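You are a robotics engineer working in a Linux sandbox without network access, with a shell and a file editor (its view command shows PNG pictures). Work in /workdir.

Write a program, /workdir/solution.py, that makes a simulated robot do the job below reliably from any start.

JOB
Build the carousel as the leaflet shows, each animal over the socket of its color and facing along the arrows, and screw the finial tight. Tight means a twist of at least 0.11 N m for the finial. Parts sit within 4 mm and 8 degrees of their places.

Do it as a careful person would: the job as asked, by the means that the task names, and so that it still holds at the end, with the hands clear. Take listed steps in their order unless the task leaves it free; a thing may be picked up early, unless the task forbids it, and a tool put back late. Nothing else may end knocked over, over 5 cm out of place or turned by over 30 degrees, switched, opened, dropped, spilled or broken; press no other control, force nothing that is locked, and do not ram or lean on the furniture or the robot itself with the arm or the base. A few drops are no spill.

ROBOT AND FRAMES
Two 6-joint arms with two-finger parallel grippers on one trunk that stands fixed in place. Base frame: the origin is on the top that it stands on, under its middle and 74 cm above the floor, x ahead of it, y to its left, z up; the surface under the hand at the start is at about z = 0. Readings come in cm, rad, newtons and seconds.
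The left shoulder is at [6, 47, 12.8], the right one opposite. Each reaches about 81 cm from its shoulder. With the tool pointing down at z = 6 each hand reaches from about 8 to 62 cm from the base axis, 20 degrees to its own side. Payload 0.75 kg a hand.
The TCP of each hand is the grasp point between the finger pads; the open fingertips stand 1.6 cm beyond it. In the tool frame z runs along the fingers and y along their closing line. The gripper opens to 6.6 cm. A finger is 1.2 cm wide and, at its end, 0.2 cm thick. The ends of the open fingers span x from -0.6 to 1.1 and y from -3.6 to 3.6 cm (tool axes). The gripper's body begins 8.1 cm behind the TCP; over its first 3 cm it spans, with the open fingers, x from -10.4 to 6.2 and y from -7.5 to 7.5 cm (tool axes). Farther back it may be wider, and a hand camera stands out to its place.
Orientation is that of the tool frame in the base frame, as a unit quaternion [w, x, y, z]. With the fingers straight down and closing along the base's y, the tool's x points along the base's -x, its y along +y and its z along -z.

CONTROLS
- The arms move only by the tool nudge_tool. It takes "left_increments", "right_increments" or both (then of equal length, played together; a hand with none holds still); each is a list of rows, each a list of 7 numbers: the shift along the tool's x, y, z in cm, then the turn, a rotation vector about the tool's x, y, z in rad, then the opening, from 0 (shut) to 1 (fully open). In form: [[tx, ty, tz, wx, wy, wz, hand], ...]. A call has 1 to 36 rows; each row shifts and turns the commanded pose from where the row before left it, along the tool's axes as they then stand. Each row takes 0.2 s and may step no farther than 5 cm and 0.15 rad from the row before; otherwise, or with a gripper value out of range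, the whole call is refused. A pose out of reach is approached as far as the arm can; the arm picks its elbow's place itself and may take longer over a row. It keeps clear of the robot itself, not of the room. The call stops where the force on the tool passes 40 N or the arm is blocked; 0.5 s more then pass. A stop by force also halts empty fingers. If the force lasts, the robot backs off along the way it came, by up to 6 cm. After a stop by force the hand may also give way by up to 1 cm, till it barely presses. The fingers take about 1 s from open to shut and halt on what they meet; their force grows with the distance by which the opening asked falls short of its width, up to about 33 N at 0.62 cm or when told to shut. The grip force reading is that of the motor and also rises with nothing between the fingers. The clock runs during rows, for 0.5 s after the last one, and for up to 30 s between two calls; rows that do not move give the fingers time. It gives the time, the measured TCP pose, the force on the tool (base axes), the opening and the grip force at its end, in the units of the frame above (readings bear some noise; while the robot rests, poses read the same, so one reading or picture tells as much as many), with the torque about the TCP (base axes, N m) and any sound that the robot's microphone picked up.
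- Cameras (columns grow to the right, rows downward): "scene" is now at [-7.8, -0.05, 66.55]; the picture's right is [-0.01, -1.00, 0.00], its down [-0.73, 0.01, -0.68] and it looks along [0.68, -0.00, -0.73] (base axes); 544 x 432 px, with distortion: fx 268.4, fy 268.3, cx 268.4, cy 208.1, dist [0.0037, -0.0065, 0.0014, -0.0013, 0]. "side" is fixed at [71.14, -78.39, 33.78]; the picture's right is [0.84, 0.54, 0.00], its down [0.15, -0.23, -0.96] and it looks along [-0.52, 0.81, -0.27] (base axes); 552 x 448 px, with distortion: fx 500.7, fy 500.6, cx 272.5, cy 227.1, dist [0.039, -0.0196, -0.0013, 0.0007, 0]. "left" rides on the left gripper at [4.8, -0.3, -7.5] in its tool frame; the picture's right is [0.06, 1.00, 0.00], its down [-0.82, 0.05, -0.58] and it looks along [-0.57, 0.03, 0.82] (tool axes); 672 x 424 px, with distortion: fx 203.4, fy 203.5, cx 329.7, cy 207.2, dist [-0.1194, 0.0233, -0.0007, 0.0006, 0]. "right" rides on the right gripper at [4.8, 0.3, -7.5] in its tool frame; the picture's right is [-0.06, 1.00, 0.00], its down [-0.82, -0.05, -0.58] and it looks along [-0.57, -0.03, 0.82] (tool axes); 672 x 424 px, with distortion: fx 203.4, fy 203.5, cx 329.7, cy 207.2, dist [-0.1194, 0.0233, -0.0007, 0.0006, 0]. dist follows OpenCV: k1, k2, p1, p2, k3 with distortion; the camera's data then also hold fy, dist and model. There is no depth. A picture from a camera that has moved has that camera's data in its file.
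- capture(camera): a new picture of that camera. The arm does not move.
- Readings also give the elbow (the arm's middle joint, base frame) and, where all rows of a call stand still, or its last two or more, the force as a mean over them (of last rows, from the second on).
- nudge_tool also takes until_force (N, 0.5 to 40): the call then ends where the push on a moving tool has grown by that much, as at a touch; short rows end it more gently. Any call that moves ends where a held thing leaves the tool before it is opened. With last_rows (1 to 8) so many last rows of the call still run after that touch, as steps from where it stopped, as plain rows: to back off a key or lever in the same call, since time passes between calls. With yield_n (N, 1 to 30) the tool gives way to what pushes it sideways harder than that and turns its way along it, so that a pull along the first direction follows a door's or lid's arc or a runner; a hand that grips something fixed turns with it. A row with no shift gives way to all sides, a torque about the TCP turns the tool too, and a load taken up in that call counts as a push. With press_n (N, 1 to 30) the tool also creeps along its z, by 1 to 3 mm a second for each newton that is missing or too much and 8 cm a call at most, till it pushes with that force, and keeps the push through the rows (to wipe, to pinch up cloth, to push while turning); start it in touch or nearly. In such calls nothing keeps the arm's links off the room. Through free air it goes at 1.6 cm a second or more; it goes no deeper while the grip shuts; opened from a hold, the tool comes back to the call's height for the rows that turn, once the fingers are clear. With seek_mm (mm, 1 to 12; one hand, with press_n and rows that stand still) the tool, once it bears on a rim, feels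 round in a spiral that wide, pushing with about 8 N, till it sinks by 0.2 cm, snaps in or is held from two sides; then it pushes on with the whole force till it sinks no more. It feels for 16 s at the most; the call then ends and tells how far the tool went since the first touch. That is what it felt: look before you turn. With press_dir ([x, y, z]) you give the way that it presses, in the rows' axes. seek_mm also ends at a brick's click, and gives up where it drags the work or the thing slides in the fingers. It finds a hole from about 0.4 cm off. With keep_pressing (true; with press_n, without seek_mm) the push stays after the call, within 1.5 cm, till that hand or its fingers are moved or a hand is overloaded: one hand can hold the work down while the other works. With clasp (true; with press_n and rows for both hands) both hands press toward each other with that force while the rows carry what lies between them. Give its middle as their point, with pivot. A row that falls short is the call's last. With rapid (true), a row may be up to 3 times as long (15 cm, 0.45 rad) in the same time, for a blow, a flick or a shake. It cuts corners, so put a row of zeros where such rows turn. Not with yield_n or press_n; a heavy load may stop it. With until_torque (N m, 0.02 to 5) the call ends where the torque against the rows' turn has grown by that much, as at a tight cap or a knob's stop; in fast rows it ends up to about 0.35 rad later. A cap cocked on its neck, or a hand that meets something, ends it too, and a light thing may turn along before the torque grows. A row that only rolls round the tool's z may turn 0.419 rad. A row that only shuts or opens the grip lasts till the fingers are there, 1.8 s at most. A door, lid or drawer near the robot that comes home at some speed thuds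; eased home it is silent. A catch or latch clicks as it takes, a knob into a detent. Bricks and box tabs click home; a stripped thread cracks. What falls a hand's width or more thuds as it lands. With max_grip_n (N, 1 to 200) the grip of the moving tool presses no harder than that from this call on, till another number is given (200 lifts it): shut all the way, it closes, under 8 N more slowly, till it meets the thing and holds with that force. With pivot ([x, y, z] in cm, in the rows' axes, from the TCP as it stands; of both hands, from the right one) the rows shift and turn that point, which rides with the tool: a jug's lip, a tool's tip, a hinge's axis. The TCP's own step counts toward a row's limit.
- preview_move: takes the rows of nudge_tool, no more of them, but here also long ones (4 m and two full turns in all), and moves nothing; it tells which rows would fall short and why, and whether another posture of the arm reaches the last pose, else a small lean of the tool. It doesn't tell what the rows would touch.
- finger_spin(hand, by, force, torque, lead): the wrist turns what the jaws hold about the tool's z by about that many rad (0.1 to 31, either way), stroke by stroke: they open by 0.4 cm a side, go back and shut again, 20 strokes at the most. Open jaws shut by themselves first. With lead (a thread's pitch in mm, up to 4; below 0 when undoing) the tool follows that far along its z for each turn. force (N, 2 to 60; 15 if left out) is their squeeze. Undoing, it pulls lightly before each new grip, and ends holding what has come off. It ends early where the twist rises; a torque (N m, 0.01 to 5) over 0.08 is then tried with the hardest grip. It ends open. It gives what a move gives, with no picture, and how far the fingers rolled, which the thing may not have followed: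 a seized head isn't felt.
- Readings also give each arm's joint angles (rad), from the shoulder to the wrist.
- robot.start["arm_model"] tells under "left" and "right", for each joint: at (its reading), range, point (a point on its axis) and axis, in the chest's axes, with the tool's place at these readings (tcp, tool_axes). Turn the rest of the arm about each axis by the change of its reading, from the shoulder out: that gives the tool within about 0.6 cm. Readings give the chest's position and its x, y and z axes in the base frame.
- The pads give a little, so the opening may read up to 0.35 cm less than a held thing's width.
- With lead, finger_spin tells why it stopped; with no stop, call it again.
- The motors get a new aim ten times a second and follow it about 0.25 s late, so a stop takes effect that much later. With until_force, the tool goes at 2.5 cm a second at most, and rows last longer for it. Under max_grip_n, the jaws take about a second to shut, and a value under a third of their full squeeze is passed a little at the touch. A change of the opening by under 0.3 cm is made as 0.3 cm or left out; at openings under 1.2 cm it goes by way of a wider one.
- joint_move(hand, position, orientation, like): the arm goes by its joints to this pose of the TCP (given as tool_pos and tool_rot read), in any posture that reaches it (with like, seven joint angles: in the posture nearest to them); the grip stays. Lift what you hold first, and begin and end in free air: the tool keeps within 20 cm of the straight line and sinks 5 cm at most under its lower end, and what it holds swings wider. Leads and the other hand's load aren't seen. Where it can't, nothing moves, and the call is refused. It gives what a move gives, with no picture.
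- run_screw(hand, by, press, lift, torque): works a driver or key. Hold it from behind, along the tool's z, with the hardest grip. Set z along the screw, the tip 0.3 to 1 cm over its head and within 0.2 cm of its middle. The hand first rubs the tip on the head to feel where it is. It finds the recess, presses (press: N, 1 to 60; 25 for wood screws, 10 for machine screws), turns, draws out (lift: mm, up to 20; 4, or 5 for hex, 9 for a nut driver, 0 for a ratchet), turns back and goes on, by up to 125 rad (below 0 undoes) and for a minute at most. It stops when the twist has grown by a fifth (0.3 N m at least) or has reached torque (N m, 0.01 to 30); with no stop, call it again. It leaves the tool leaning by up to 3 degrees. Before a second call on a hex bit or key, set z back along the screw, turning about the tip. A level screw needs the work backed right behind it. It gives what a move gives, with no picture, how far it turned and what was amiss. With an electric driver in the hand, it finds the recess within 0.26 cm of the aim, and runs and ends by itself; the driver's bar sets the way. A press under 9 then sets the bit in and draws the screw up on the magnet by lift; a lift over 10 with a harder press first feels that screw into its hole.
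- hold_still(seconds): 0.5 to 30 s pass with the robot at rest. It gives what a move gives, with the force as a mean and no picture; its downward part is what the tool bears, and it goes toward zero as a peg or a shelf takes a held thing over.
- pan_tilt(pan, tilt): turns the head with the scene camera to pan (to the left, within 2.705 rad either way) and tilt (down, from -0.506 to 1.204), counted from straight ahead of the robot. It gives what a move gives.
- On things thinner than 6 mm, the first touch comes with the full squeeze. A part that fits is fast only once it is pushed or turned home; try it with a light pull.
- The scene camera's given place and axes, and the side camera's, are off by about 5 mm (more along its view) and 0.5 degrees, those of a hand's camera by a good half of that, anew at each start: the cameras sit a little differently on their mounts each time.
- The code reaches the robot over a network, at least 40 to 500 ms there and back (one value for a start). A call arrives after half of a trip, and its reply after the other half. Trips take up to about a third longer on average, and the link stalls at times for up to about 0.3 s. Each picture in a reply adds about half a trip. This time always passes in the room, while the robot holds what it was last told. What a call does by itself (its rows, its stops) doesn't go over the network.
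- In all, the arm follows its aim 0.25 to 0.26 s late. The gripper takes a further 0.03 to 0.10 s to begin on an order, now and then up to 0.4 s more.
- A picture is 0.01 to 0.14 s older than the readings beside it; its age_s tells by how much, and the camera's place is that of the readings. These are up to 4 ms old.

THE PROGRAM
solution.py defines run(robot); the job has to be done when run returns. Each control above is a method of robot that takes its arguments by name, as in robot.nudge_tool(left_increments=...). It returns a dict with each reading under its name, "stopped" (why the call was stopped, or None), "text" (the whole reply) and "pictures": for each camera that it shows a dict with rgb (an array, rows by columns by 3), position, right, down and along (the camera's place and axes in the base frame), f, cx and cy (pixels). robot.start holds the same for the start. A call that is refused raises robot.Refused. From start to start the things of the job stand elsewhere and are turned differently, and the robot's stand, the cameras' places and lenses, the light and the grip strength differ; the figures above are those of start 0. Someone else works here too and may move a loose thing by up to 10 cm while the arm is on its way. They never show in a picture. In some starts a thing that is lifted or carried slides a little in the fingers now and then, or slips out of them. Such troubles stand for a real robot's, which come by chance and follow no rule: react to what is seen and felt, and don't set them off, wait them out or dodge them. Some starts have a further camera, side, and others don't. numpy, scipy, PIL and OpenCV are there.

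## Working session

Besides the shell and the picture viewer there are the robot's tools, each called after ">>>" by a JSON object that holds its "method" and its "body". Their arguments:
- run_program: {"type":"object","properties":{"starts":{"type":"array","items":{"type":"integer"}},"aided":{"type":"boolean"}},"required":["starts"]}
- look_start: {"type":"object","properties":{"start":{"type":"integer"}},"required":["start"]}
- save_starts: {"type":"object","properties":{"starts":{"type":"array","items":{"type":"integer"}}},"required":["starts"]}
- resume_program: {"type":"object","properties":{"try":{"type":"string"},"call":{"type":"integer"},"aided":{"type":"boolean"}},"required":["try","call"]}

Start 0 reads:
clock: 0.0
left_tool_pos: [32.79, 12.95, 25.4]
left_tool_rot: [-0.005, 0.003, 1.0, 0.007]
left_force: [-0.8, -0.1, -0.5]
left_torque: [-0.03, 0.01, 0.0]
left_width: 6.6
left_finger_force: 0.1
left_joint angles: [0.904, 0.284, 0.0, 1.103, 0.0, 1.772, 0.897]
left_elbow: [14.79, 35.91, 39.92]
right_tool_pos: [33.14, -12.02, 22.91]
right_tool_rot: [-0.005, -0.003, 1.0, -0.006]
right_force: [0.1, -0.1, -0.5]
right_torque: [0.01, 0.01, -0.01]
right_width: 6.6
right_finger_force: 0.1
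right_joint angles: [0.911, 0.309, 0.0, 1.152, 0.0, 1.696, 0.906]
right_elbow: [15.07, -35.3, 39.61]
chest position: [0.0, 0.01, 12.8]
chest axes: [[1.0, -0.0002, 0.0], [0.0002, 1.0, 0.0], [0.0, 0.0, 1.0]]
head pan, tilt: [-0.007, 0.822]
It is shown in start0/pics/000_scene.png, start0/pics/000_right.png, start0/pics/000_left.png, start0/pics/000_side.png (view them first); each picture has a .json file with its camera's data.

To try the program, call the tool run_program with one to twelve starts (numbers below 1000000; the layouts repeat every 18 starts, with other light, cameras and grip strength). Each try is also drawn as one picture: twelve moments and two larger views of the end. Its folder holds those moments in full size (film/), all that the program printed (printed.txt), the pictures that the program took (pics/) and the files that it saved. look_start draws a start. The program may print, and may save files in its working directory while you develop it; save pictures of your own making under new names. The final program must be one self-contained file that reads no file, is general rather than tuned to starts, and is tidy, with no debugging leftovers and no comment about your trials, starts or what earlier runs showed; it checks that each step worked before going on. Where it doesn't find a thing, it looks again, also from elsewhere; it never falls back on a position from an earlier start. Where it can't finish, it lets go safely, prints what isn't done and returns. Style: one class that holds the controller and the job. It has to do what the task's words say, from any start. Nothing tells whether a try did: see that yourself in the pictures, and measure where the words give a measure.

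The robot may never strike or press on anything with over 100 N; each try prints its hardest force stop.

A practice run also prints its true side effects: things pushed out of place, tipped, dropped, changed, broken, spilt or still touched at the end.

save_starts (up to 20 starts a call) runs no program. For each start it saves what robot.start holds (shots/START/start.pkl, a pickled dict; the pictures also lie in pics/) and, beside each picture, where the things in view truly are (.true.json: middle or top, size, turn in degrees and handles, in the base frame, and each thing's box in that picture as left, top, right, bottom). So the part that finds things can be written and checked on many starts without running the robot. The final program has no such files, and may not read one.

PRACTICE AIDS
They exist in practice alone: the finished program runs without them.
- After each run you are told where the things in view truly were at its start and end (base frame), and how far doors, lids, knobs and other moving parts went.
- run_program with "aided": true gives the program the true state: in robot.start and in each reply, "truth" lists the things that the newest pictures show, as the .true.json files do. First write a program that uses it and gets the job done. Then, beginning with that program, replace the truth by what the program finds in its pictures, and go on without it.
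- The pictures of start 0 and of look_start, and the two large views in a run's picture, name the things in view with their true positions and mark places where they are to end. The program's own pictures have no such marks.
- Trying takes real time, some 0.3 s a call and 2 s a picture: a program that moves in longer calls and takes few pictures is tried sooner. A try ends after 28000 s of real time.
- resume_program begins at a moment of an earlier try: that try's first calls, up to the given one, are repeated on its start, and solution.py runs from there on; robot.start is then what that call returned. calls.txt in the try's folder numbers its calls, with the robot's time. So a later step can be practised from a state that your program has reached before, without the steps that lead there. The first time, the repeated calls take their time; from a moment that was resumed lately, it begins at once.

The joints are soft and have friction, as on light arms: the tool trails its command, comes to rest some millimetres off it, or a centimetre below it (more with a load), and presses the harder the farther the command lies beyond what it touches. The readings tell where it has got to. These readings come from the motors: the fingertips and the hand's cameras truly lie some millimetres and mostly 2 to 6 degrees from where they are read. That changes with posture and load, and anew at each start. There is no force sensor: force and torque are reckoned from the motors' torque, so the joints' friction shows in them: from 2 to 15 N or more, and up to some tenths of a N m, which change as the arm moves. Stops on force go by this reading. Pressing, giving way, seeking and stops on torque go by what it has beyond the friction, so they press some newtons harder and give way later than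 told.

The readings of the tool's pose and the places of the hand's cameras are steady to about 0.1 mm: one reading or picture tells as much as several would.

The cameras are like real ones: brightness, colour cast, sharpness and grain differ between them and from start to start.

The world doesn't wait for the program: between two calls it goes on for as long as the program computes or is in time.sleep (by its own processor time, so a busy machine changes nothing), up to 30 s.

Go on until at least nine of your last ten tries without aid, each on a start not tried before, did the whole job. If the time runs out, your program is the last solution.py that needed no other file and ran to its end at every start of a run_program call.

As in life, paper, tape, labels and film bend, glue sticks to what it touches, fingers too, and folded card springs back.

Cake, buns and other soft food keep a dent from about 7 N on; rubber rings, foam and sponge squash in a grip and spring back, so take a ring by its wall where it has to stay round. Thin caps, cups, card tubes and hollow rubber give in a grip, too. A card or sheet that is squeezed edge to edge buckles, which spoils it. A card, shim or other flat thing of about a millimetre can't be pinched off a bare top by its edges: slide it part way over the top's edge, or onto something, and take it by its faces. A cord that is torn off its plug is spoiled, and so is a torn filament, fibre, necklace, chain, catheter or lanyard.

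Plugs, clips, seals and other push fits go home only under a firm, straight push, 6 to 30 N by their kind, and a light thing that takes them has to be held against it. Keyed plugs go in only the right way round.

```bash
cd /workdir; ls -laR . | head -50; cat start0/pics/*.json; nproc; free -g; python3 -c "import cv2, scipy, numpy, sys; print(cv2.__version__, scipy.__version__, numpy.__version__, sys.version)"; pip list 2>/dev/null
```

```text
.:
total 16
drwxr-xr-x  4 agent agent 4096 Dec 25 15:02 .
drwxr-xr-x 22 root  root  4096 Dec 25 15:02 ..
drwxr-xr-x  2 agent agent 4096 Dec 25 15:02 pics
drwxr-xr-x  3 agent agent 4096 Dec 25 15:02 start0

./pics:
total 8
drwxr-xr-x 2 agent agent 4096 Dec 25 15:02 .
drwxr-xr-x 4 agent agent 4096 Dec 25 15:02 ..

./start0:
total 12
drwxr-xr-x 3 agent agent 4096 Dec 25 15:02 .
drwxr-xr-x 4 agent agent 4096 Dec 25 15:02 ..
drwxr-xr-x 2 agent agent 4096 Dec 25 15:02 pics

./start0/pics:
total 1644
drwxr-xr-x 2 agent agent   4096 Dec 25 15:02 .
drwxr-xr-x 3 agent agent   4096 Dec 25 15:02 ..
-rw-r--r-- 1 agent agent    274 Jan  1  1970 000_left.json
-rw-r--r-- 1 agent agent 449093 Jan  1  1970 000_left.png
-rw-r--r-- 1 agent agent    277 Jan  1  1970 000_right.json
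-rw-r--r-- 1 agent agent 460604 Jan  1  1970 000_right.png
-rw-r--r-- 1 agent agent    271 Jan  1  1970 000_scene.json
-rw-r--r-- 1 agent agent 377465 Jan  1  1970 000_scene.png
-rw-r--r-- 1 agent agent    271 Jan  1  1970 000_side.json
-rw-r--r-- 1 agent agent 363260 Jan  1  1970 000_side.png
{"position": [28.16, 12.62, 32.99], "right": [-0.0542, 0.9984, 0.0142], "down": [0.8232, 0.0367, 0.5666], "along": [0.5652, 0.0425, -0.8239], "f": 203.4, "cx": 329.7, "cy": 207.2, "fy": 203.5, "dist": [-0.1194, 0.0233, -0.0007, 0.0006, 0], "model": "radial", "age_s": 0.043}{"position": [28.41, -11.51, 30.42], "right": [0.0545, 0.9984, -0.0126], "down": [0.8229, -0.0378, 0.5668], "along": [0.5655, -0.0412, -0.8237], "f": 203.4, "cx": 329.7, "cy": 207.2, "fy": 203.5, "dist": [-0.1194, 0.0233, -0.0007, 0.0006, 0], "model": "radial", "age_s": 0.041}{"position": [-7.8, -0.05, 66.55], "right": [-0.0071, -1.0, 0.0], "down": [-0.7324, 0.0052, -0.6808], "along": [0.6808, -0.0048, -0.7325], "f": 268.4, "cx": 268.4, "cy": 208.1, "fy": 268.3, "dist": [0.0037, -0.0065, 0.0014, -0.0013, 0], "model": "radial", "age_s": 0.043}{"position": [71.14, -78.39, 33.78], "right": [0.8409, 0.5411, 0.0], "down": [0.1455, -0.2261, -0.9632], "along": [-0.5212, 0.81, -0.2689], "f": 500.7, "cx": 272.5, "cy": 227.1, "fy": 500.6, "dist": [0.039, -0.0196, -0.0013, 0.0007, 0], "model": "radial", "age_s": 0.042}2
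               total        used        free      shared  buff/cache   available
Mem:               3           0           3           0           0           3
Swap:              0           0           0
4.12.0 1.16.1 2.3.5 3.13.15 (main, Aug  5 2026, 12:25:43) [GCC 15.3.0]
```

View /workdir/start0/pics/000_scene.png

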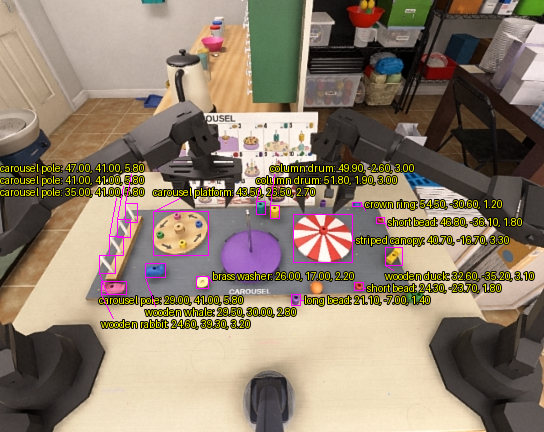

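View /workdir/start0/pics/000_right.png

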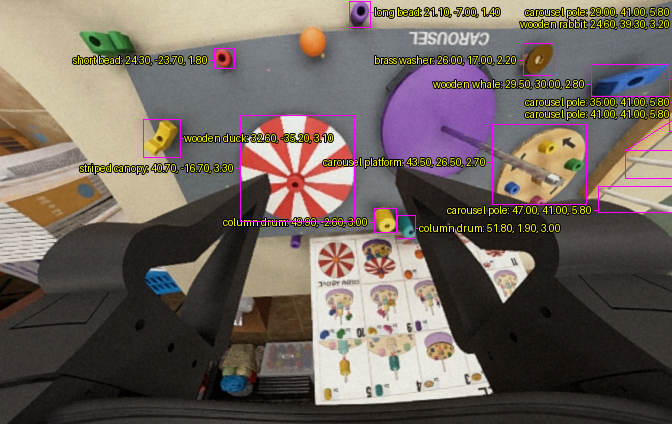

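View /workdir/start0/pics/000_left.png

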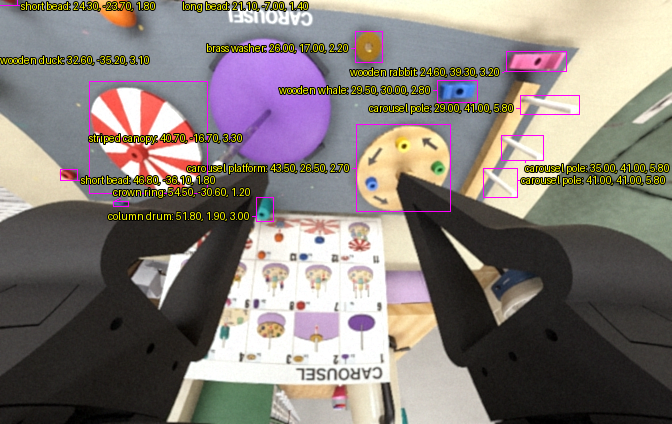

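View /workdir/start0/pics/000_side.png

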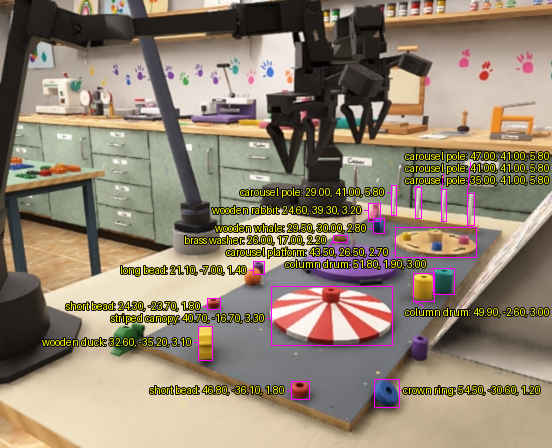

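>>> {"method": "save_starts", "body": {"starts": [0,1,2,3,4,5,6,7,8,9,10,11,12,13,14,15,16,17]}}

```text
shots/0: start.pkl, pics/000_scene.true.json, pics/000_right.true.json, pics/000_left.true.json, pics/000_side.true.json
shots/1: start.pkl, pics/000_scene.true.json, pics/000_right.true.json, pics/000_left.true.json, pics/000_side.true.json
shots/2: start.pkl, pics/000_scene.true.json, pics/000_right.true.json, pics/000_left.true.json, pics/000_side.true.json
shots/3: start.pkl, pics/000_scene.true.json, pics/000_right.true.json, pics/000_left.true.json, pics/000_side.true.json
shots/4: start.pkl, pics/000_scene.true.json, pics/000_right.true.json, pics/000_left.true.json, pics/000_side.true.json
shots/5: start.pkl, pics/000_scene.true.json, pics/000_right.true.json, pics/000_left.true.json, pics/000_side.true.json
shots/6: start.pkl, pics/000_scene.true.json, pics/000_right.true.json, pics/000_left.true.json, pics/000_side.true.json
shots/7: start.pkl, pics/000_scene.true.json, pics/000_right.true.json, pics/000_left.true.json, pics/000_side.true.json
shots/8: start.pkl, pics/000_scene.true.json, pics/000_right.true.json, pics/000_left.true.json, pics/000_side.true.json
shots/9: start.pkl, pics/000_scene.true.json, pics/000_right.true.json, pics/000_left.true.json, pics/000_side.true.json
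shots/10: start.pkl, pics/000_scene.true.json, pics/000_right.true.json, pics/000_left.true.json, pics/000_side.true.json
shots/11: start.pkl, pics/000_scene.true.json, pics/000_right.true.json, pics/000_left.true.json, pics/000_side.true.json
shots/12: start.pkl, pics/000_scene.true.json, pics/000_right.true.json, pics/000_left.true.json, pics/000_side.true.json
shots/13: start.pkl, pics/000_scene.true.json, pics/000_right.true.json, pics/000_left.true.json, pics/000_side.true.json
shots/14: start.pkl, pics/000_scene.true.json, pics/000_right.true.json, pics/000_left.true.json, pics/000_side.true.json
shots/15: start.pkl, pics/000_scene.true.json, pics/000_right.true.json, pics/000_left.true.json, pics/000_side.true.json
shots/16: start.pkl, pics/000_scene.true.json, pics/000_right.true.json, pics/000_left.true.json, pics/000_side.true.json
shots/17: start.pkl, pics/000_scene.true.json, pics/000_right.true.json, pics/000_left.true.json, pics/000_side.true.json
```

```bash
cd /workdir; ls shots/0 shots/0/pics; cat shots/0/pics/000_scene.true.json; echo; python3 -c "
import pickle
d=pickle.load(open('shots/0/start.pkl','rb'))
for k,v in d.items():
    if k=='pictures':
        for c,p in v.items(): print(c,{a:(b if a!='rgb' else b.shape) for a,b in p.items()})
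    else: print(k,':',v)
"
```

```text
shots/0:
pics
start.pkl

shots/0/pics:
000_left.json
000_left.png
000_left.true.json
000_right.json
000_right.png
000_right.true.json
000_scene.json
000_scene.png
000_scene.true.json
000_side.json
000_side.png
000_side.true.json
{"time_s": 0.0, "things": [{"name": "brass washer", "centre": [26.0, 17.0, 2.2], "size": [3.2, 3.2, 0.4], "yaw": -90.0, "tilt": 0, "foot_top_z": [2.0, 2.4], "box": [196, 276, 208, 288]}, {"name": "carousel platform", "centre": [43.5, 26.5, 2.7], "size": [16.4, 16.4, 3.0], "yaw": -70.0, "tilt": 0, "foot_top_z": [1.2, 4.2], "box": [153, 211, 208, 255]}, {"name": "column drum", "centre": [51.8, 1.9, 3.0], "size": [3.0, 3.0, 3.6], "yaw": 95.0, "tilt": 0, "foot_top_z": [1.2, 4.8], "box": [256, 201, 265, 214]}, {"name": "column drum", "centre": [49.9, -2.6, 3.0], "size": [3.0, 3.0, 3.6], "yaw": 5.0, "tilt": 0, "foot_top_z": [1.2, 4.8], "box": [270, 205, 279, 218]}, {"name": "striped canopy", "centre": [40.7, -16.7, 3.3], "size": [17.6, 17.6, 4.2], "yaw": 7.0, "tilt": 0, "foot_top_z": [1.2, 5.4], "box": [293, 214, 352, 262]}, {"name": "crown ring", "centre": [54.5, -30.6, 1.2], "size": [2.8, 2.8, 1.2], "yaw": 152.0, "tilt": 37, "foot_top_z": [-0.4, 2.7], "box": [352, 202, 361, 206]}, {"name": "carousel pole", "centre": [29.0, 41.0, 5.8], "size": [0.8, 0.8, 9.2], "yaw": -90.0, "tilt": 0, "foot_top_z": [1.2, 10.4], "box": [99, 255, 115, 273]}, {"name": "short bead", "centre": [24.3, -23.7, 1.8], "size": [1.9, 1.9, 1.2], "yaw": -170.0, "tilt": 0, "foot_top_z": [1.2, 2.4], "box": [354, 282, 363, 290]}, {"name": "wooden duck", "centre": [32.6, -35.2, 3.1], "size": [5.3, 1.6, 3.7], "yaw": -50.0, "tilt": 0, "foot_top_z": [1.2, 4.9], "box": [385, 247, 402, 265]}, {"name": "carousel pole", "centre": [35.0, 41.0, 5.8], "size":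 [0.8, 0.8, 9.2], "yaw": -90.0, "tilt": 0, "foot_top_z": [1.2, 10.4], "box": [109, 236, 123, 255]}, {"name": "long bead", "centre": [21.1, -7.0, 1.4], "size": [1.9, 1.9, 2.8], "yaw": 125.0, "tilt": 0, "foot_top_z": [0.0, 2.8], "box": [291, 294, 300, 305]}, {"name": "wooden whale", "centre": [29.5, 30.0, 2.8], "size": [5.2, 1.6, 3.2], "yaw": 101.0, "tilt": 0, "foot_top_z": [1.2, 4.4], "box": [145, 263, 165, 277]}, {"name": "carousel pole", "centre": [41.0, 41.0, 5.8], "size": [0.8, 0.8, 9.2], "yaw": -90.0, "tilt": 0, "foot_top_z": [1.2, 10.4], "box": [117, 219, 130, 237]}, {"name": "short bead", "centre": [46.8, -36.1, 1.8], "size": [1.9, 1.9, 1.2], "yaw": -2.0, "tilt": 0, "foot_top_z": [1.2, 2.4], "box": [376, 217, 384, 223]}, {"name": "wooden rabbit", "centre": [24.6, 39.3, 3.2], "size": [5.1, 1.6, 3.9], "yaw": 97.0, "tilt": 0, "foot_top_z": [1.2, 5.1], "box": [101, 281, 126, 294]}, {"name": "carousel pole", "centre": [47.0, 41.0, 5.8], "size": [0.8, 0.8, 9.2], "yaw": -90.0, "tilt": 0, "foot_top_z": [1.2, 10.4], "box": [125, 203, 137, 222]}]}
stopped : None
text : clock: 0.0
left_tool_pos: [32.79, 12.95, 25.4]
left_tool_rot: [-0.005, 0.003, 1.0, 0.007]
left_force: [-0.8, -0.1, -0.5]
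left_torque: [-0.03, 0.01, 0.0]
left_width: 6.6
left_finger_force: 0.1
left_joint angles: [0.904, 0.284, 0.0, 1.103, 0.0, 1.772, 0.897]
left_elbow: [14.79, 35.91, 39.92]
right_tool_pos: [33.14, -12.02, 22.91]
right_tool_rot: [-0.005, -0.003, 1.0, -0.006]
right_force: [0.1, -0.1, -0.5]
right_torque: [0.01, 0.01, -0.01]
right_width: 6.6
right_finger_force: 0.1
right_joint angles: [0.911, 0.309, 0.0, 1.152, 0.0, 1.696, 0.906]
right_elbow: [15.07, -35.3, 39.61]
chest position: [0.0, 0.01, 12.8]
chest axes: [[1.0, -0.0002, 0.0], [0.0002, 1.0, 0.0], [0.0, 0.0, 1.0]]
head pan, tilt: [-0.007, 0.822]
clock : 0.0
left_tool_pos : [32.79, 12.95, 25.4]
left_tool_rot : [-0.005, 0.003, 1.0, 0.007]
left_force : [-0.8, -0.1, -0.5]
left_torque : [-0.03, 0.01, 0.0]
left_width : 6.6
left_finger_force : 0.1
left_joint angles : [0.904, 0.284, 0.0, 1.103, 0.0, 1.772, 0.897]
left_elbow : [14.79, 35.91, 39.92]
right_tool_pos : [33.14, -12.02, 22.91]
right_tool_rot : [-0.005, -0.003, 1.0, -0.006]
right_force : [0.1, -0.1, -0.5]
right_torque : [0.01, 0.01, -0.01]
right_width : 6.6
right_finger_force : 0.1
right_joint angles : [0.911, 0.309, 0.0, 1.152, 0.0, 1.696, 0.906]
right_elbow : [15.07, -35.3, 39.61]
chest position : [0.0, 0.01, 12.8]
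chest axes : [[1.0, -0.0002, 0.0], [0.0002, 1.0, 0.0], [0.0, 0.0, 1.0]]
head pan, tilt : [-0.007, 0.822]
scene {'position': array([-7.800e+00, -5.000e-02,  6.655e+01]), 'right': array([-0.0071, -1.    ,  0.    ]), 'down': array([-0.7324,  0.0052, -0.6808]), 'along': array([ 0.6808, -0.0048, -0.7325]), 'f': 268.4, 'cx': 268.4, 'cy': 208.1, 'fy': 268.3, 'dist': array([ 0.0037, -0.0065,  0.0014, -0.0013,  0.    ]), 'model': 'radial', 'age_s': 0.043, 'rgb': (432, 544, 3)}
right {'position': array([ 28.41, -11.51,  30.42]), 'right': array([ 0.0545,  0.9984, -0.0126]), 'down': array([ 0.8229, -0.0378,  0.5668]), 'along': array([ 0.5655, -0.0412, -0.8237]), 'f': 203.4, 'cx': 329.7, 'cy': 207.2, 'fy': 203.5, 'dist': array([-0.1194,  0.0233, -0.0007,  0.0006,  0.    ]), 'model': 'radial', 'age_s': 0.041, 'rgb': (424, 672, 3)}
left {'position': array([28.16, 12.62, 32.99]), 'right': array([-0.0542,  0.9984,  0.0142]), 'down': array([0.8232, 0.0367, 0.5666]), 'along': array([ 0.5652,  0.0425, -0.8239]), 'f': 203.4, 'cx': 329.7, 'cy': 207.2, 'fy': 203.5, 'dist': array([-0.1194,  0.0233, -0.0007,  0.0006,  0.    ]), 'model': 'radial', 'age_s': 0.043, 'rgb': (424, 672, 3)}
side {'position': array([ 71.14, -78.39,  33.78]), 'right': array([0.8409, 0.5411, 0.    ]), 'down': array([ 0.1455, -0.2261, -0.9632]), 'along': array([-0.5212,  0.81  , -0.2689]), 'f': 500.7, 'cx': 272.5, 'cy': 227.1, 'fy': 500.6, 'dist': array([ 0.039 , -0.0196, -0.0013,  0.0007,  0.    ]), 'model': 'radial', 'age_s': 0.042, 'rgb': (448, 552, 3)}
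arm_model : {'left': {'at': [0.90373, 0.28519, 0.0, 1.10252, 0.00017, 1.77133, 0.89745], 'range': [[-3.05433, 3.05433], [-1.81514, 1.22173], [0.0, 0.0], [0.03491, 3.10669], [-3.05433, 3.05433], [-1.8326, 2.19911], [-3.05433, 3.05433]], 'point': [[6.0, 47.0, -4.8], [6.0, 47.0, 0.0], [6.0, 47.0, 0.0], [14.76, 35.88, 27.12], [26.92, 20.43, 30.76], [33.01, 12.7, 32.58], [32.89, 12.85, 22.11]], 'axis': [[0.0, 0.0, -1.0], [0.7856, 0.6187, 0.0], [0.0, 0.0, 0.0], [0.7856, 0.6187, 0.0], [-0.6083, 0.7725, -0.1821], [0.7857, 0.6187, -0.0001], [0.0108, -0.0136, 0.9998]], 'slides': [False, False, False, False, False, False, False], 'tcp': [32.8, 12.98, 12.61], 'tool_axes': [[-0.9999, 0.0054, 0.0101], [0.0056, 0.9999, 0.0135], [-0.01, 0.0136, -0.9999]]}, 'right': {'at': [0.91089, 0.3084, 0.0, 1.15279, 0.0007, 1.69646, 0.90495], 'range': [[-3.05433, 3.05433], [-1.81514, 1.22173], [0.0, 0.0], [0.03491, 3.10669], [-3.05433, 3.05433], [-1.8326, 2.19911], [-3.05433, 3.05433]], 'point': [[6.0, -47.0, -4.8], [6.0, -47.0, 0.0], [6.0, -47.0, 0.0], [15.06, -35.33, 26.78], [27.25, -19.62, 28.97], [33.34, -11.77, 30.07], [33.23, -11.89, 19.59]], 'axis': [[0.0, 0.0, 1.0], [-0.79, 0.6131, 0.0], [0.0, 0.0, 0.0], [-0.79, 0.6131, 0.0], [0.6094, 0.7853, 0.1095], [-0.7901, 0.613, 0.0008], [-0.0104, -0.0122, -0.9999]], 'slides': [False, False, False, False, False, False, False], 'tcp': [33.14, -12.01, 10.1], 'tool_axes': [[-0.9999, -0.0051, 0.0097], [-0.0052, 0.9999, -0.0121], [-0.0096, -0.0122, -0.9999]]}}
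```

```bash
cd /workdir; mkdir -p v; cat > mont.py <<'E'
import sys,cv2,numpy as np
def mont(ims,cols,out,scale=1):
    h=max(i.shape[0] for i in ims); w=max(i.shape[1] for i in ims)
    rows=(len(ims)+cols-1)//cols
    M=np.zeros((rows*h,cols*w,3),np.uint8)
    for k,i in enumerate(ims):
        M[(k//cols)*h:(k//cols)*h+i.shape[0],(k%cols)*w:(k%cols)*w+i.shape[1]]=i
    if scale!=1: M=cv2.resize(M,None,fx=scale,fy=scale,interpolation=cv2.INTER_CUBIC)
    cv2.imwrite(out,M)
E
python3 -c "
from mont import *
import os
for k in range(3):
    ims=[cv2.imread(f'shots/{s}/pics/000_scene.png')[90:330,60:480] for s in range(6*k,6*k+6)]
    mont(ims,2,f'v/sc{k}.png',2)
print([s for s in range(18) if os.path.exists(f'shots/{s}/pics/000_side.png')])
"
```

```text
[0, 1, 2, 3, 4, 5, 6, 7, 8, 9, 10, 11, 12, 13, 14, 15, 16, 17]
```

View /workdir/v/sc0.png

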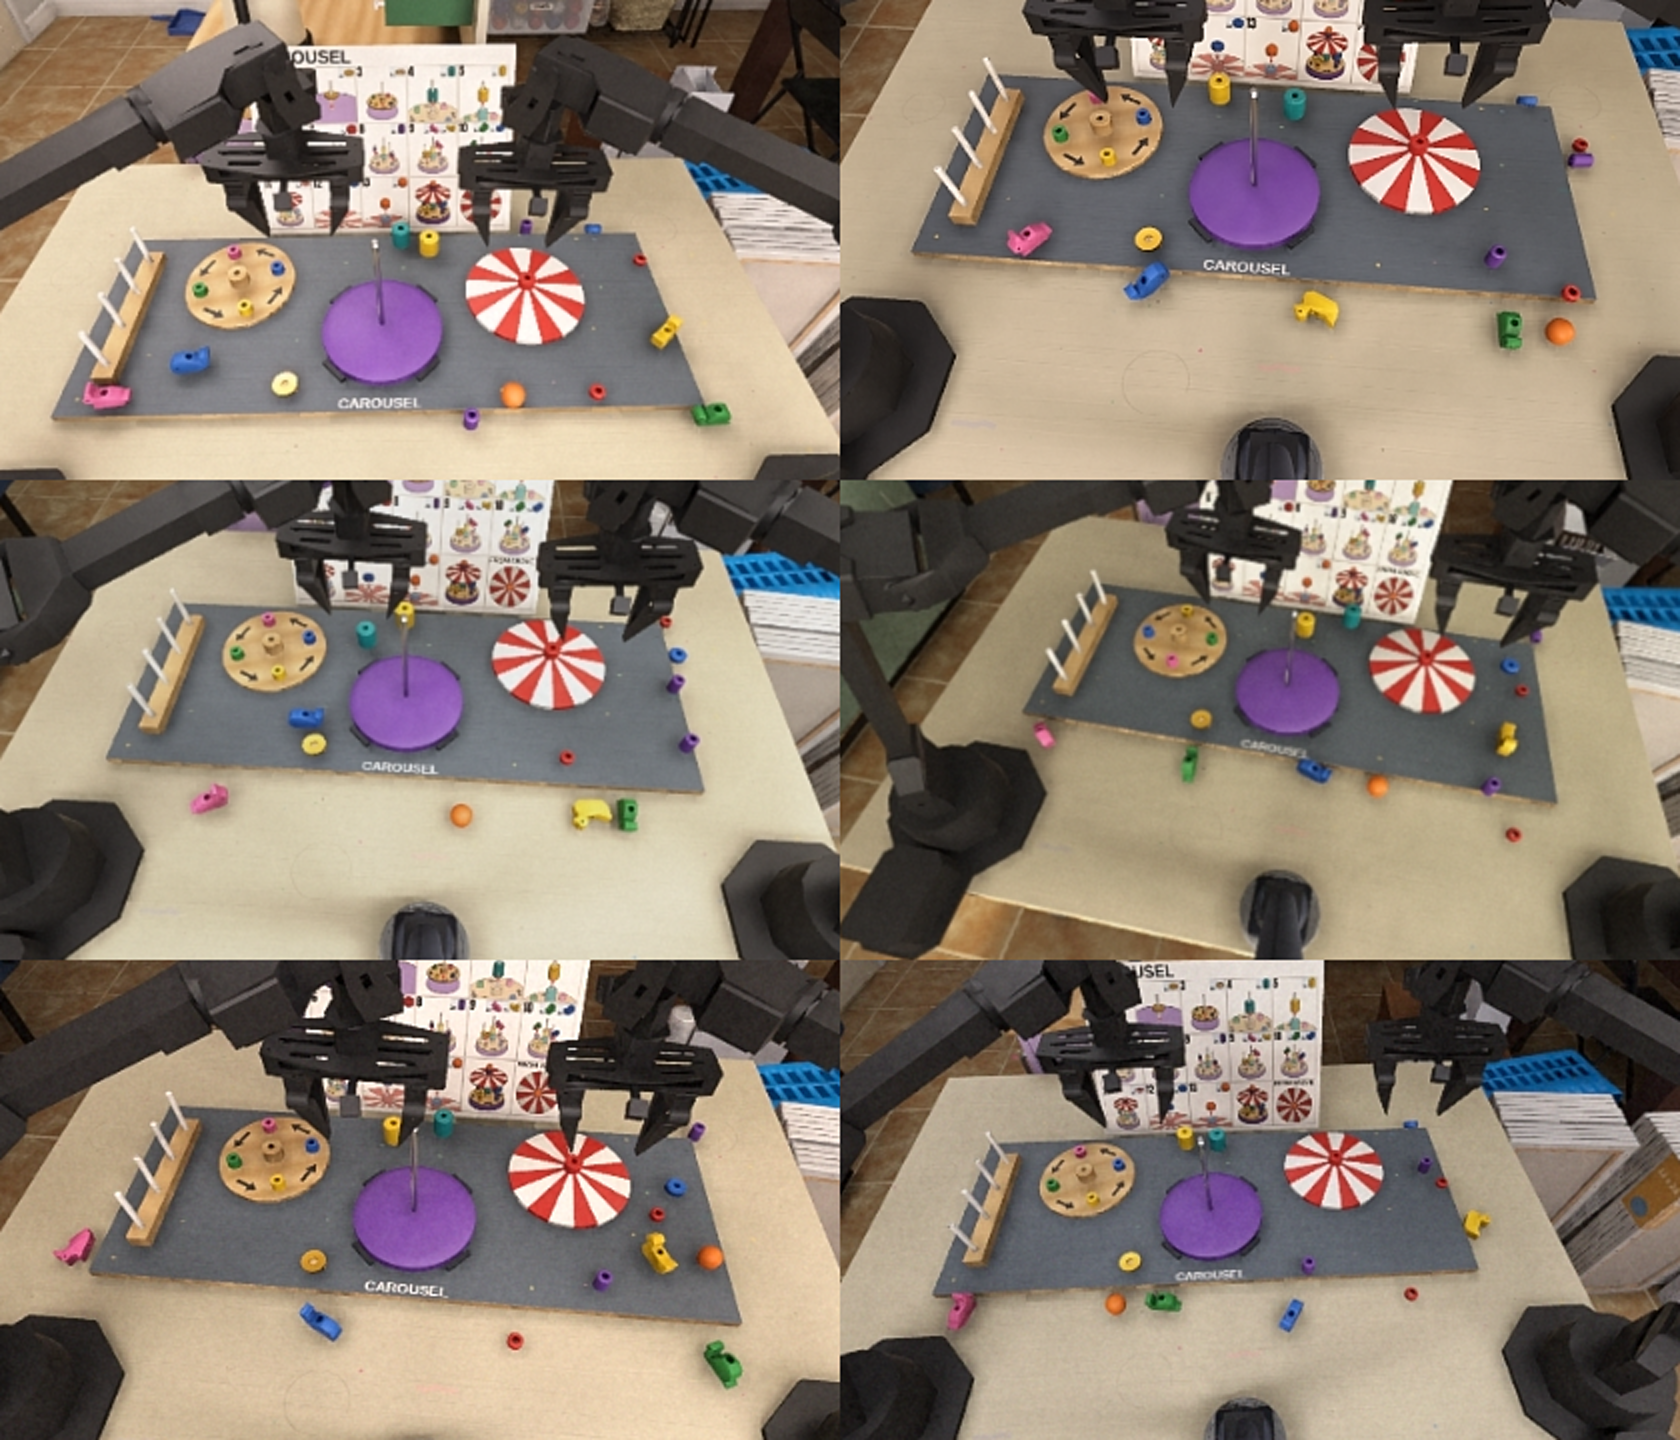

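```bash
cd /workdir; python3 -c "
import json,glob
for s in range(18):
    th={}
    for f in glob.glob(f'shots/{s}/pics/*.true.json'):
        for t in json.load(open(f))['things']:
            th[(t['name'],tuple(t['centre']))]=t
    print('==',s)
    for k in sorted(th):
        t=th[k]
        if t['name']=='carousel pole' and s>0: continue
        print('  ',t['name'][:14].ljust(14),t['centre'],t['size'] if s==0 else '',t['yaw'],t['tilt'],t['foot_top_z'],{a:b for a,b in t.items() if a not in('name','centre','size','yaw','tilt','foot_top_z','box')} or '')
" | head -150
```

```text
== 0
   brass washer   [26.0, 17.0, 2.2] [3.2, 3.2, 0.4] -90.0 0 [2.0, 2.4] 
   carousel platf [43.5, 26.5, 2.7] [16.4, 16.4, 3.0] -70.0 0 [1.2, 4.2] 
   carousel pole  [29.0, 41.0, 5.8] [0.8, 0.8, 9.2] -90.0 0 [1.2, 10.4] 
   carousel pole  [35.0, 41.0, 5.8] [0.8, 0.8, 9.2] -90.0 0 [1.2, 10.4] 
   carousel pole  [41.0, 41.0, 5.8] [0.8, 0.8, 9.2] -90.0 0 [1.2, 10.4] 
   carousel pole  [47.0, 41.0, 5.8] [0.8, 0.8, 9.2] -90.0 0 [1.2, 10.4] 
   column drum    [49.9, -2.6, 3.0] [3.0, 3.0, 3.6] 5.0 0 [1.2, 4.8] 
   column drum    [51.8, 1.9, 3.0] [3.0, 3.0, 3.6] 95.0 0 [1.2, 4.8] 
   crown ring     [54.5, -30.6, 1.2] [2.8, 2.8, 1.2] 152.0 37 [-0.4, 2.7] 
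   long bead      [21.1, -7.0, 1.4] [1.9, 1.9, 2.8] 125.0 0 [0.0, 2.8] 
   short bead     [24.3, -23.7, 1.8] [1.9, 1.9, 1.2] -170.0 0 [1.2, 2.4] 
   short bead     [46.8, -36.1, 1.8] [1.9, 1.9, 1.2] -2.0 0 [1.2, 2.4] 
   striped canopy [40.7, -16.7, 3.3] [17.6, 17.6, 4.2] 7.0 0 [1.2, 5.4] 
   wooden duck    [32.6, -35.2, 3.1] [5.3, 1.6, 3.7] -50.0 0 [1.2, 4.9] 
   wooden rabbit  [24.6, 39.3, 3.2] [5.1, 1.6, 3.9] 97.0 0 [1.2, 5.1] 
   wooden whale   [29.5, 30.0, 2.8] [5.2, 1.6, 3.2] 101.0 0 [1.2, 4.4] 
== 1
   brass washer   [26.0, 17.0, 2.2]  -90.0 0 [2.0, 2.4] 
   carousel platf [43.5, 26.5, 2.7]  -70.0 0 [1.2, 4.2] 
   column drum    [49.2, 0.0, 3.0]  -90.0 0 [1.2, 4.8] 
   column drum    [51.3, 10.9, 3.0]  -161.0 0 [1.2, 4.8] 
   crown ring     [54.4, -34.1, 1.2]  106.0 44 [-0.5, 2.9] 
   long bead      [26.7, -25.5, 2.6]  18.0 0 [1.2, 4.0] 
   short bead     [22.8, -34.1, 1.8]  -52.0 0 [1.2, 2.4] 
   short bead     [46.9, -40.6, 0.6]  45.0 180 [0.0, 1.2] 
   striped canopy [41.8, -16.7, 3.3]  -167.0 0 [1.2, 5.4] 
   wooden duck    [18.6, -4.1, 0.8]  65.0 90 [0.0, 1.6] 
   wooden rabbit  [24.9, 31.6, 3.2]  143.0 0 [1.2, 5.1] 
   wooden whale   [20.4, 16.2, 1.9]  -49.0 26 [-0.7, 4.4] 
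== 2
   brass washer   [26.0, 17.0, 2.2]  -90.0 0 [2.0, 2.4] 
   carousel platf [43.5, 26.5, 2.7]  -70.0 0 [1.2, 4.2] 
   column drum    [46.3, 11.8, 3.0]  -66.0 0 [1.2, 4.8] 
   column drum    [51.0, 5.9, 3.0]  -54.0 0 [1.2, 4.8] 
   crown ring     [47.2, -39.2, 0.6]  -114.0 0 [0.0, 1.2] 
   long bead      [29.3, -36.1, 2.6]  -19.0 0 [1.2, 4.0] 
   short bead     [26.3, -18.8, 1.8]  93.0 0 [1.2, 2.4] 
   short bead     [54.6, -38.8, 0.6]  -92.0 0 [0.0, 1.2] 
   striped canopy [43.5, -17.5, 3.3]  -90.0 0 [1.2, 5.4] 
   wooden duck    [18.3, -21.3, 0.8]  93.0 90 [0.0, 1.6] 
   wooden rabbit  [17.1, 29.8, 2.0]  -64.0 0 [0.0, 3.9] 
   wooden whale   [30.1, 18.7, 2.8]  93.0 0 [1.2, 4.4] 
== 3
   brass washer   [26.0, 17.0, 2.2]  -90.0 0 [2.0, 2.4] 
   carousel platf [42.1, 25.1, 2.7]  93.0 0 [1.2, 4.2] 
   column drum    [48.5, 3.5, 3.0]  -96.0 0 [1.2, 4.8] 
   column drum    [52.3, -4.6, 3.0]  87.0 0 [1.2, 4.8] 
   crown ring     [46.9, -32.5, 1.8]  -18.0 0 [1.2, 2.4] 
   long bead      [22.8, -27.3, 2.6]  -139.0 0 [1.2, 4.0] 
   short bead     [16.9, -30.9, 0.6]  179.0 0 [0.0, 1.2] 
   short bead     [41.9, -34.0, 1.8]  -19.0 0 [1.2, 2.4] 
   striped canopy [43.5, -17.5, 3.3]  -90.0 0 [1.2, 5.4] 
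   wooden duck    [31.0, -30.1, 3.1]  169.0 0 [1.2, 4.9] 
   wooden rabbit  [19.2, 41.1, 2.0]  -133.0 0 [0.0, 3.9] 
   wooden whale   [20.8, -1.9, 1.6]  71.0 0 [0.0, 3.2] 
== 4
   brass washer   [26.0, 17.0, 2.2]  -90.0 0 [2.0, 2.4] 
   carousel platf [43.5, 26.5, 2.7]  -70.0 0 [1.2, 4.2] 
   column drum    [49.2, 9.0, 3.0]  -90.0 0 [1.2, 4.8] 
   column drum    [51.5, 1.5, 3.0]  163.0 0 [1.2, 4.8] 
   crown ring     [42.8, -32.8, 1.8]  177.0 0 [1.2, 2.4] 
   long bead      [26.2, -20.3, 2.6]  179.0 0 [1.2, 4.0] 
   short bead     [18.0, -9.4, 0.6]  19.0 0 [0.0, 1.2] 
   short bead     [37.7, -29.3, 1.8]  21.0 0 [1.2, 2.4] 
   striped canopy [43.5, -17.5, 3.3]  -90.0 0 [1.2, 5.4] 
   wooden duck    [30.7, -28.0, 3.1]  24.0 0 [1.2, 4.9] 
   wooden rabbit  [26.3, 50.2, 0.8]  -177.0 90 [0.0, 1.6] 
   wooden whale   [18.0, 14.6, 1.6]  -119.0 0 [0.0, 3.2] 
== 5
   brass washer   [26.0, 17.0, 2.2]  -90.0 0 [2.0, 2.4] 
   carousel platf [43.5, 26.5, 2.7]  -70.0 0 [1.2, 4.2] 
   column drum    [50.4, 3.4, 3.0]  -112.0 0 [1.2, 4.8] 
   column drum    [51.1, 9.3, 3.0]  -76.0 0 [1.2, 4.8] 
   crown ring     [54.3, -34.6, 1.2]  71.0 47 [-0.5, 3.0] 
   long bead      [23.8, -10.5, 2.6]  -63.0 0 [1.2, 4.0] 
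   short bead     [19.2, -25.9, 0.6]  -157.0 0 [0.0, 1.2] 
   short bead     [39.2, -36.1, 1.8]  -85.0 0 [1.2, 2.4] 
   striped canopy [43.5, -17.5, 3.3]  -90.0 0 [1.2, 5.4] 
   wooden duck    [30.9, -40.0, 0.8]  -31.0 90 [0.0, 1.6] 
   wooden rabbit  [19.7, 41.1, 2.0]  -14.0 0 [0.0, 3.9] 
   wooden whale   [16.3, -7.2, 1.6]  -32.0 0 [0.0, 3.2] 
== 6
   brass washer   [26.0, 12.0, 2.2]  -90.0 0 [2.0, 2.4] 
   carousel platf [43.5, 21.5, 2.7]  -70.0 0 [1.2, 4.2] 
   column drum    [48.5, -0.6, 3.0]  0.0 0 [1.2, 4.8] 
   column drum    [49.1, 5.4, 3.0]  -13.0 0 [1.2, 4.8] 
   crown ring     [36.8, -43.3, 1.3]  20.0 56 [-0.6, 3.2] 
   long bead      [20.4, -31.9, 1.4]  81.0 0 [0.0, 2.8] 
   short bead     [30.6, -31.3, 1.8]  -4.0 0 [1.2, 2.4] 
   short bead     [54.7, -39.5, 0.6]  166.0 0 [0.0, 1.2] 
   striped canopy [43.5, -22.5, 3.3]  -90.0 0 [1.2, 5.4] 
   wooden duck    [20.0, -12.2, 0.8]  -64.0 90 [0.0, 1.6] 
   wooden rabbit  [17.9, 13.0, 2.0]  12.0 0 [0.0, 3.9] 
   wooden whale   [26.9, 43.9, 0.8]  -21.0 90 [0.0, 1.6] 
== 7
   brass washer   [26.0, 17.0, 2.2]  -90.0 0 [2.0, 2.4] 
   carousel platf [43.5, 26.5, 2.7]  -70.0 0 [1.2, 4.2] 
   column drum    [49.2, 9.0, 3.0]  -90.0 0 [1.2, 4.8] 
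   column drum    [52.1, -0.7, 3.0]  -90.0 0 [1.2, 4.8] 
   crown ring     [41.0, -38.2, 1.3]  -166.0 53 [-0.5, 3.1] 
   long bead      [22.8, -13.4, 2.6]  -114.0 0 [1.2, 4.0] 
   short bead     [27.6, -21.2, 1.8]  79.0 0 [1.2, 2.4] 
   short bead     [36.9, -31.2, 1.8]  148.0 0 [1.2, 2.4] 
   striped canopy [41.5, -17.7, 3.3]  -176.0 0 [1.2, 5.4] 
   wooden duck    [20.3, -20.8, 1.9]  52.0 0 [0.0, 3.7] 
   wooden rabbit  [18.8, 36.8, 0.8]  -99.0 90 [0.0, 1.6] 
   wooden whale   [16.7, 22.9, 1.6]  104.0 0 [0.0, 3.2] 
== 8
   brass washer   [26.0, 17.0, 2.2]  -90.0 0 [2.0, 2.4] 
   carousel platf [43.5, 26.5, 2.7]  -70.0 0 [1.2, 4.2] 
   column drum    [47.5, -1.1, 3.0]  -5.0 0 [1.2, 4.8] 
   column drum    [50.7, 10.7, 3.0]  -44.0 0 [1.2, 4.8] 
   crown ring     [54.8, -37.2, 1.3]  81.0 90 [-0.5, 3.1] 
   long bead      [26.5, -37.4, 2.6]  41.0 0 [1.2, 4.0] 
   short bead     [10.0, -32.4, 0.6]  122.0 0 [0.0, 1.2] 
   short bead     [35.6, -36.4, 1.8]  141.0 0 [1.2, 2.4] 
   striped canopy [43.5, -17.5, 3.3]  -90.0 0 [1.2, 5.4] 
   wooden duck    [19.1, -5.9, 1.9]  144.0 0 [0.0, 3.7] 
   wooden rabbit  [27.8, 29.4, 3.2]  -101.0 0 [1.2, 5.1] 
   wooden whale   [19.8, 32.8, 1.6]  6.0 0 [0.0, 3.2] 
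== 9
   brass washer   [21.0, 12.0, 2.2]  -90.0 0 [2.0, 2.4] 
   carousel platf [38.5, 21.5, 2.7]  -70.0 0 [1.2, 4.2] 
   column drum    [44.1, 5.4, 3.0]  -90.0 0 [1.2, 4.8] 
   column drum    [46.9, -7.2, 3.0]  162.0 0 [1.2, 4.8] 
   crown ring     [46.4, -40.3, 1.8]  48.0 0 [1.2, 2.4] 
   long bead      [17.7, -5.7, 2.6]  -118.0 0 [1.2, 4.0] 
   short bead     [15.1, -9.9, 0.6]  -91.0 180 [0.0, 1.2] 
   short bead     [40.9, -33.9, 1.8]  91.0 0 [1.2, 2.4] 
   striped canopy [38.5, -22.5, 3.3]  -90.0 0 [1.2, 5.4] 
   wooden duck    [28.6, -38.3, 3.1]  -117.0 0 [1.2, 4.9] 
   wooden rabbit  [21.7, 32.0, 3.2]  16.0 0 [1.2, 5.1] 
   wooden whale   [15.2, 1.8, 1.6]  -52.0 0 [0.0, 3.2] 
== 10
   brass washer   [21.0, 12.0, 2.2]  -90.0 0 [2.0, 2.4] 
   carousel platf [38.5, 21.5, 2.7]  -70.0 0 [1.2, 4.2] 
   column drum    [41.6, -4.9, 3.0]  -126.0 0 [1.2, 4.8] 
   column drum    [42.2, 2.4, 3.0]  125.0 0 [1.2, 4.8] 
   crown ring     [43.1, -38.6, 1.8]  -178.0 0 [1.2, 2.4] 
   long bead      [12.5, -35.8, 0.9]  -178.0 90 [-0.4, 2.1] 
   short bead     [25.7, -40.4, 1.8]  -72.0 0 [1.2, 2.4] 
   short bead     [38.0, -43.7, 0.6]  87.0 0 [0.0, 1.2] 
   striped canopy [38.5, -22.5, 3.3]  -90.0 0 [1.2, 5.4] 
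   wooden duck    [17.8, -36.2, 3.1]  2.0 0 [1.2, 4.9] 
   wooden rabbit  [12.6, -3.3, 2.0]  39.0 0 [0.0, 3.9] 
   wooden whale   [11.8, 11.6, 1.6]  63.0 0 [0.0, 3.2] 
== 11
   brass washer   [21.0, 12.0, 2.2]  -90.0 0 [2.0, 2.4] 
   carousel platf [38.5, 21.5, 2.7]  -70.0 0 [1.2, 4.2] 
```

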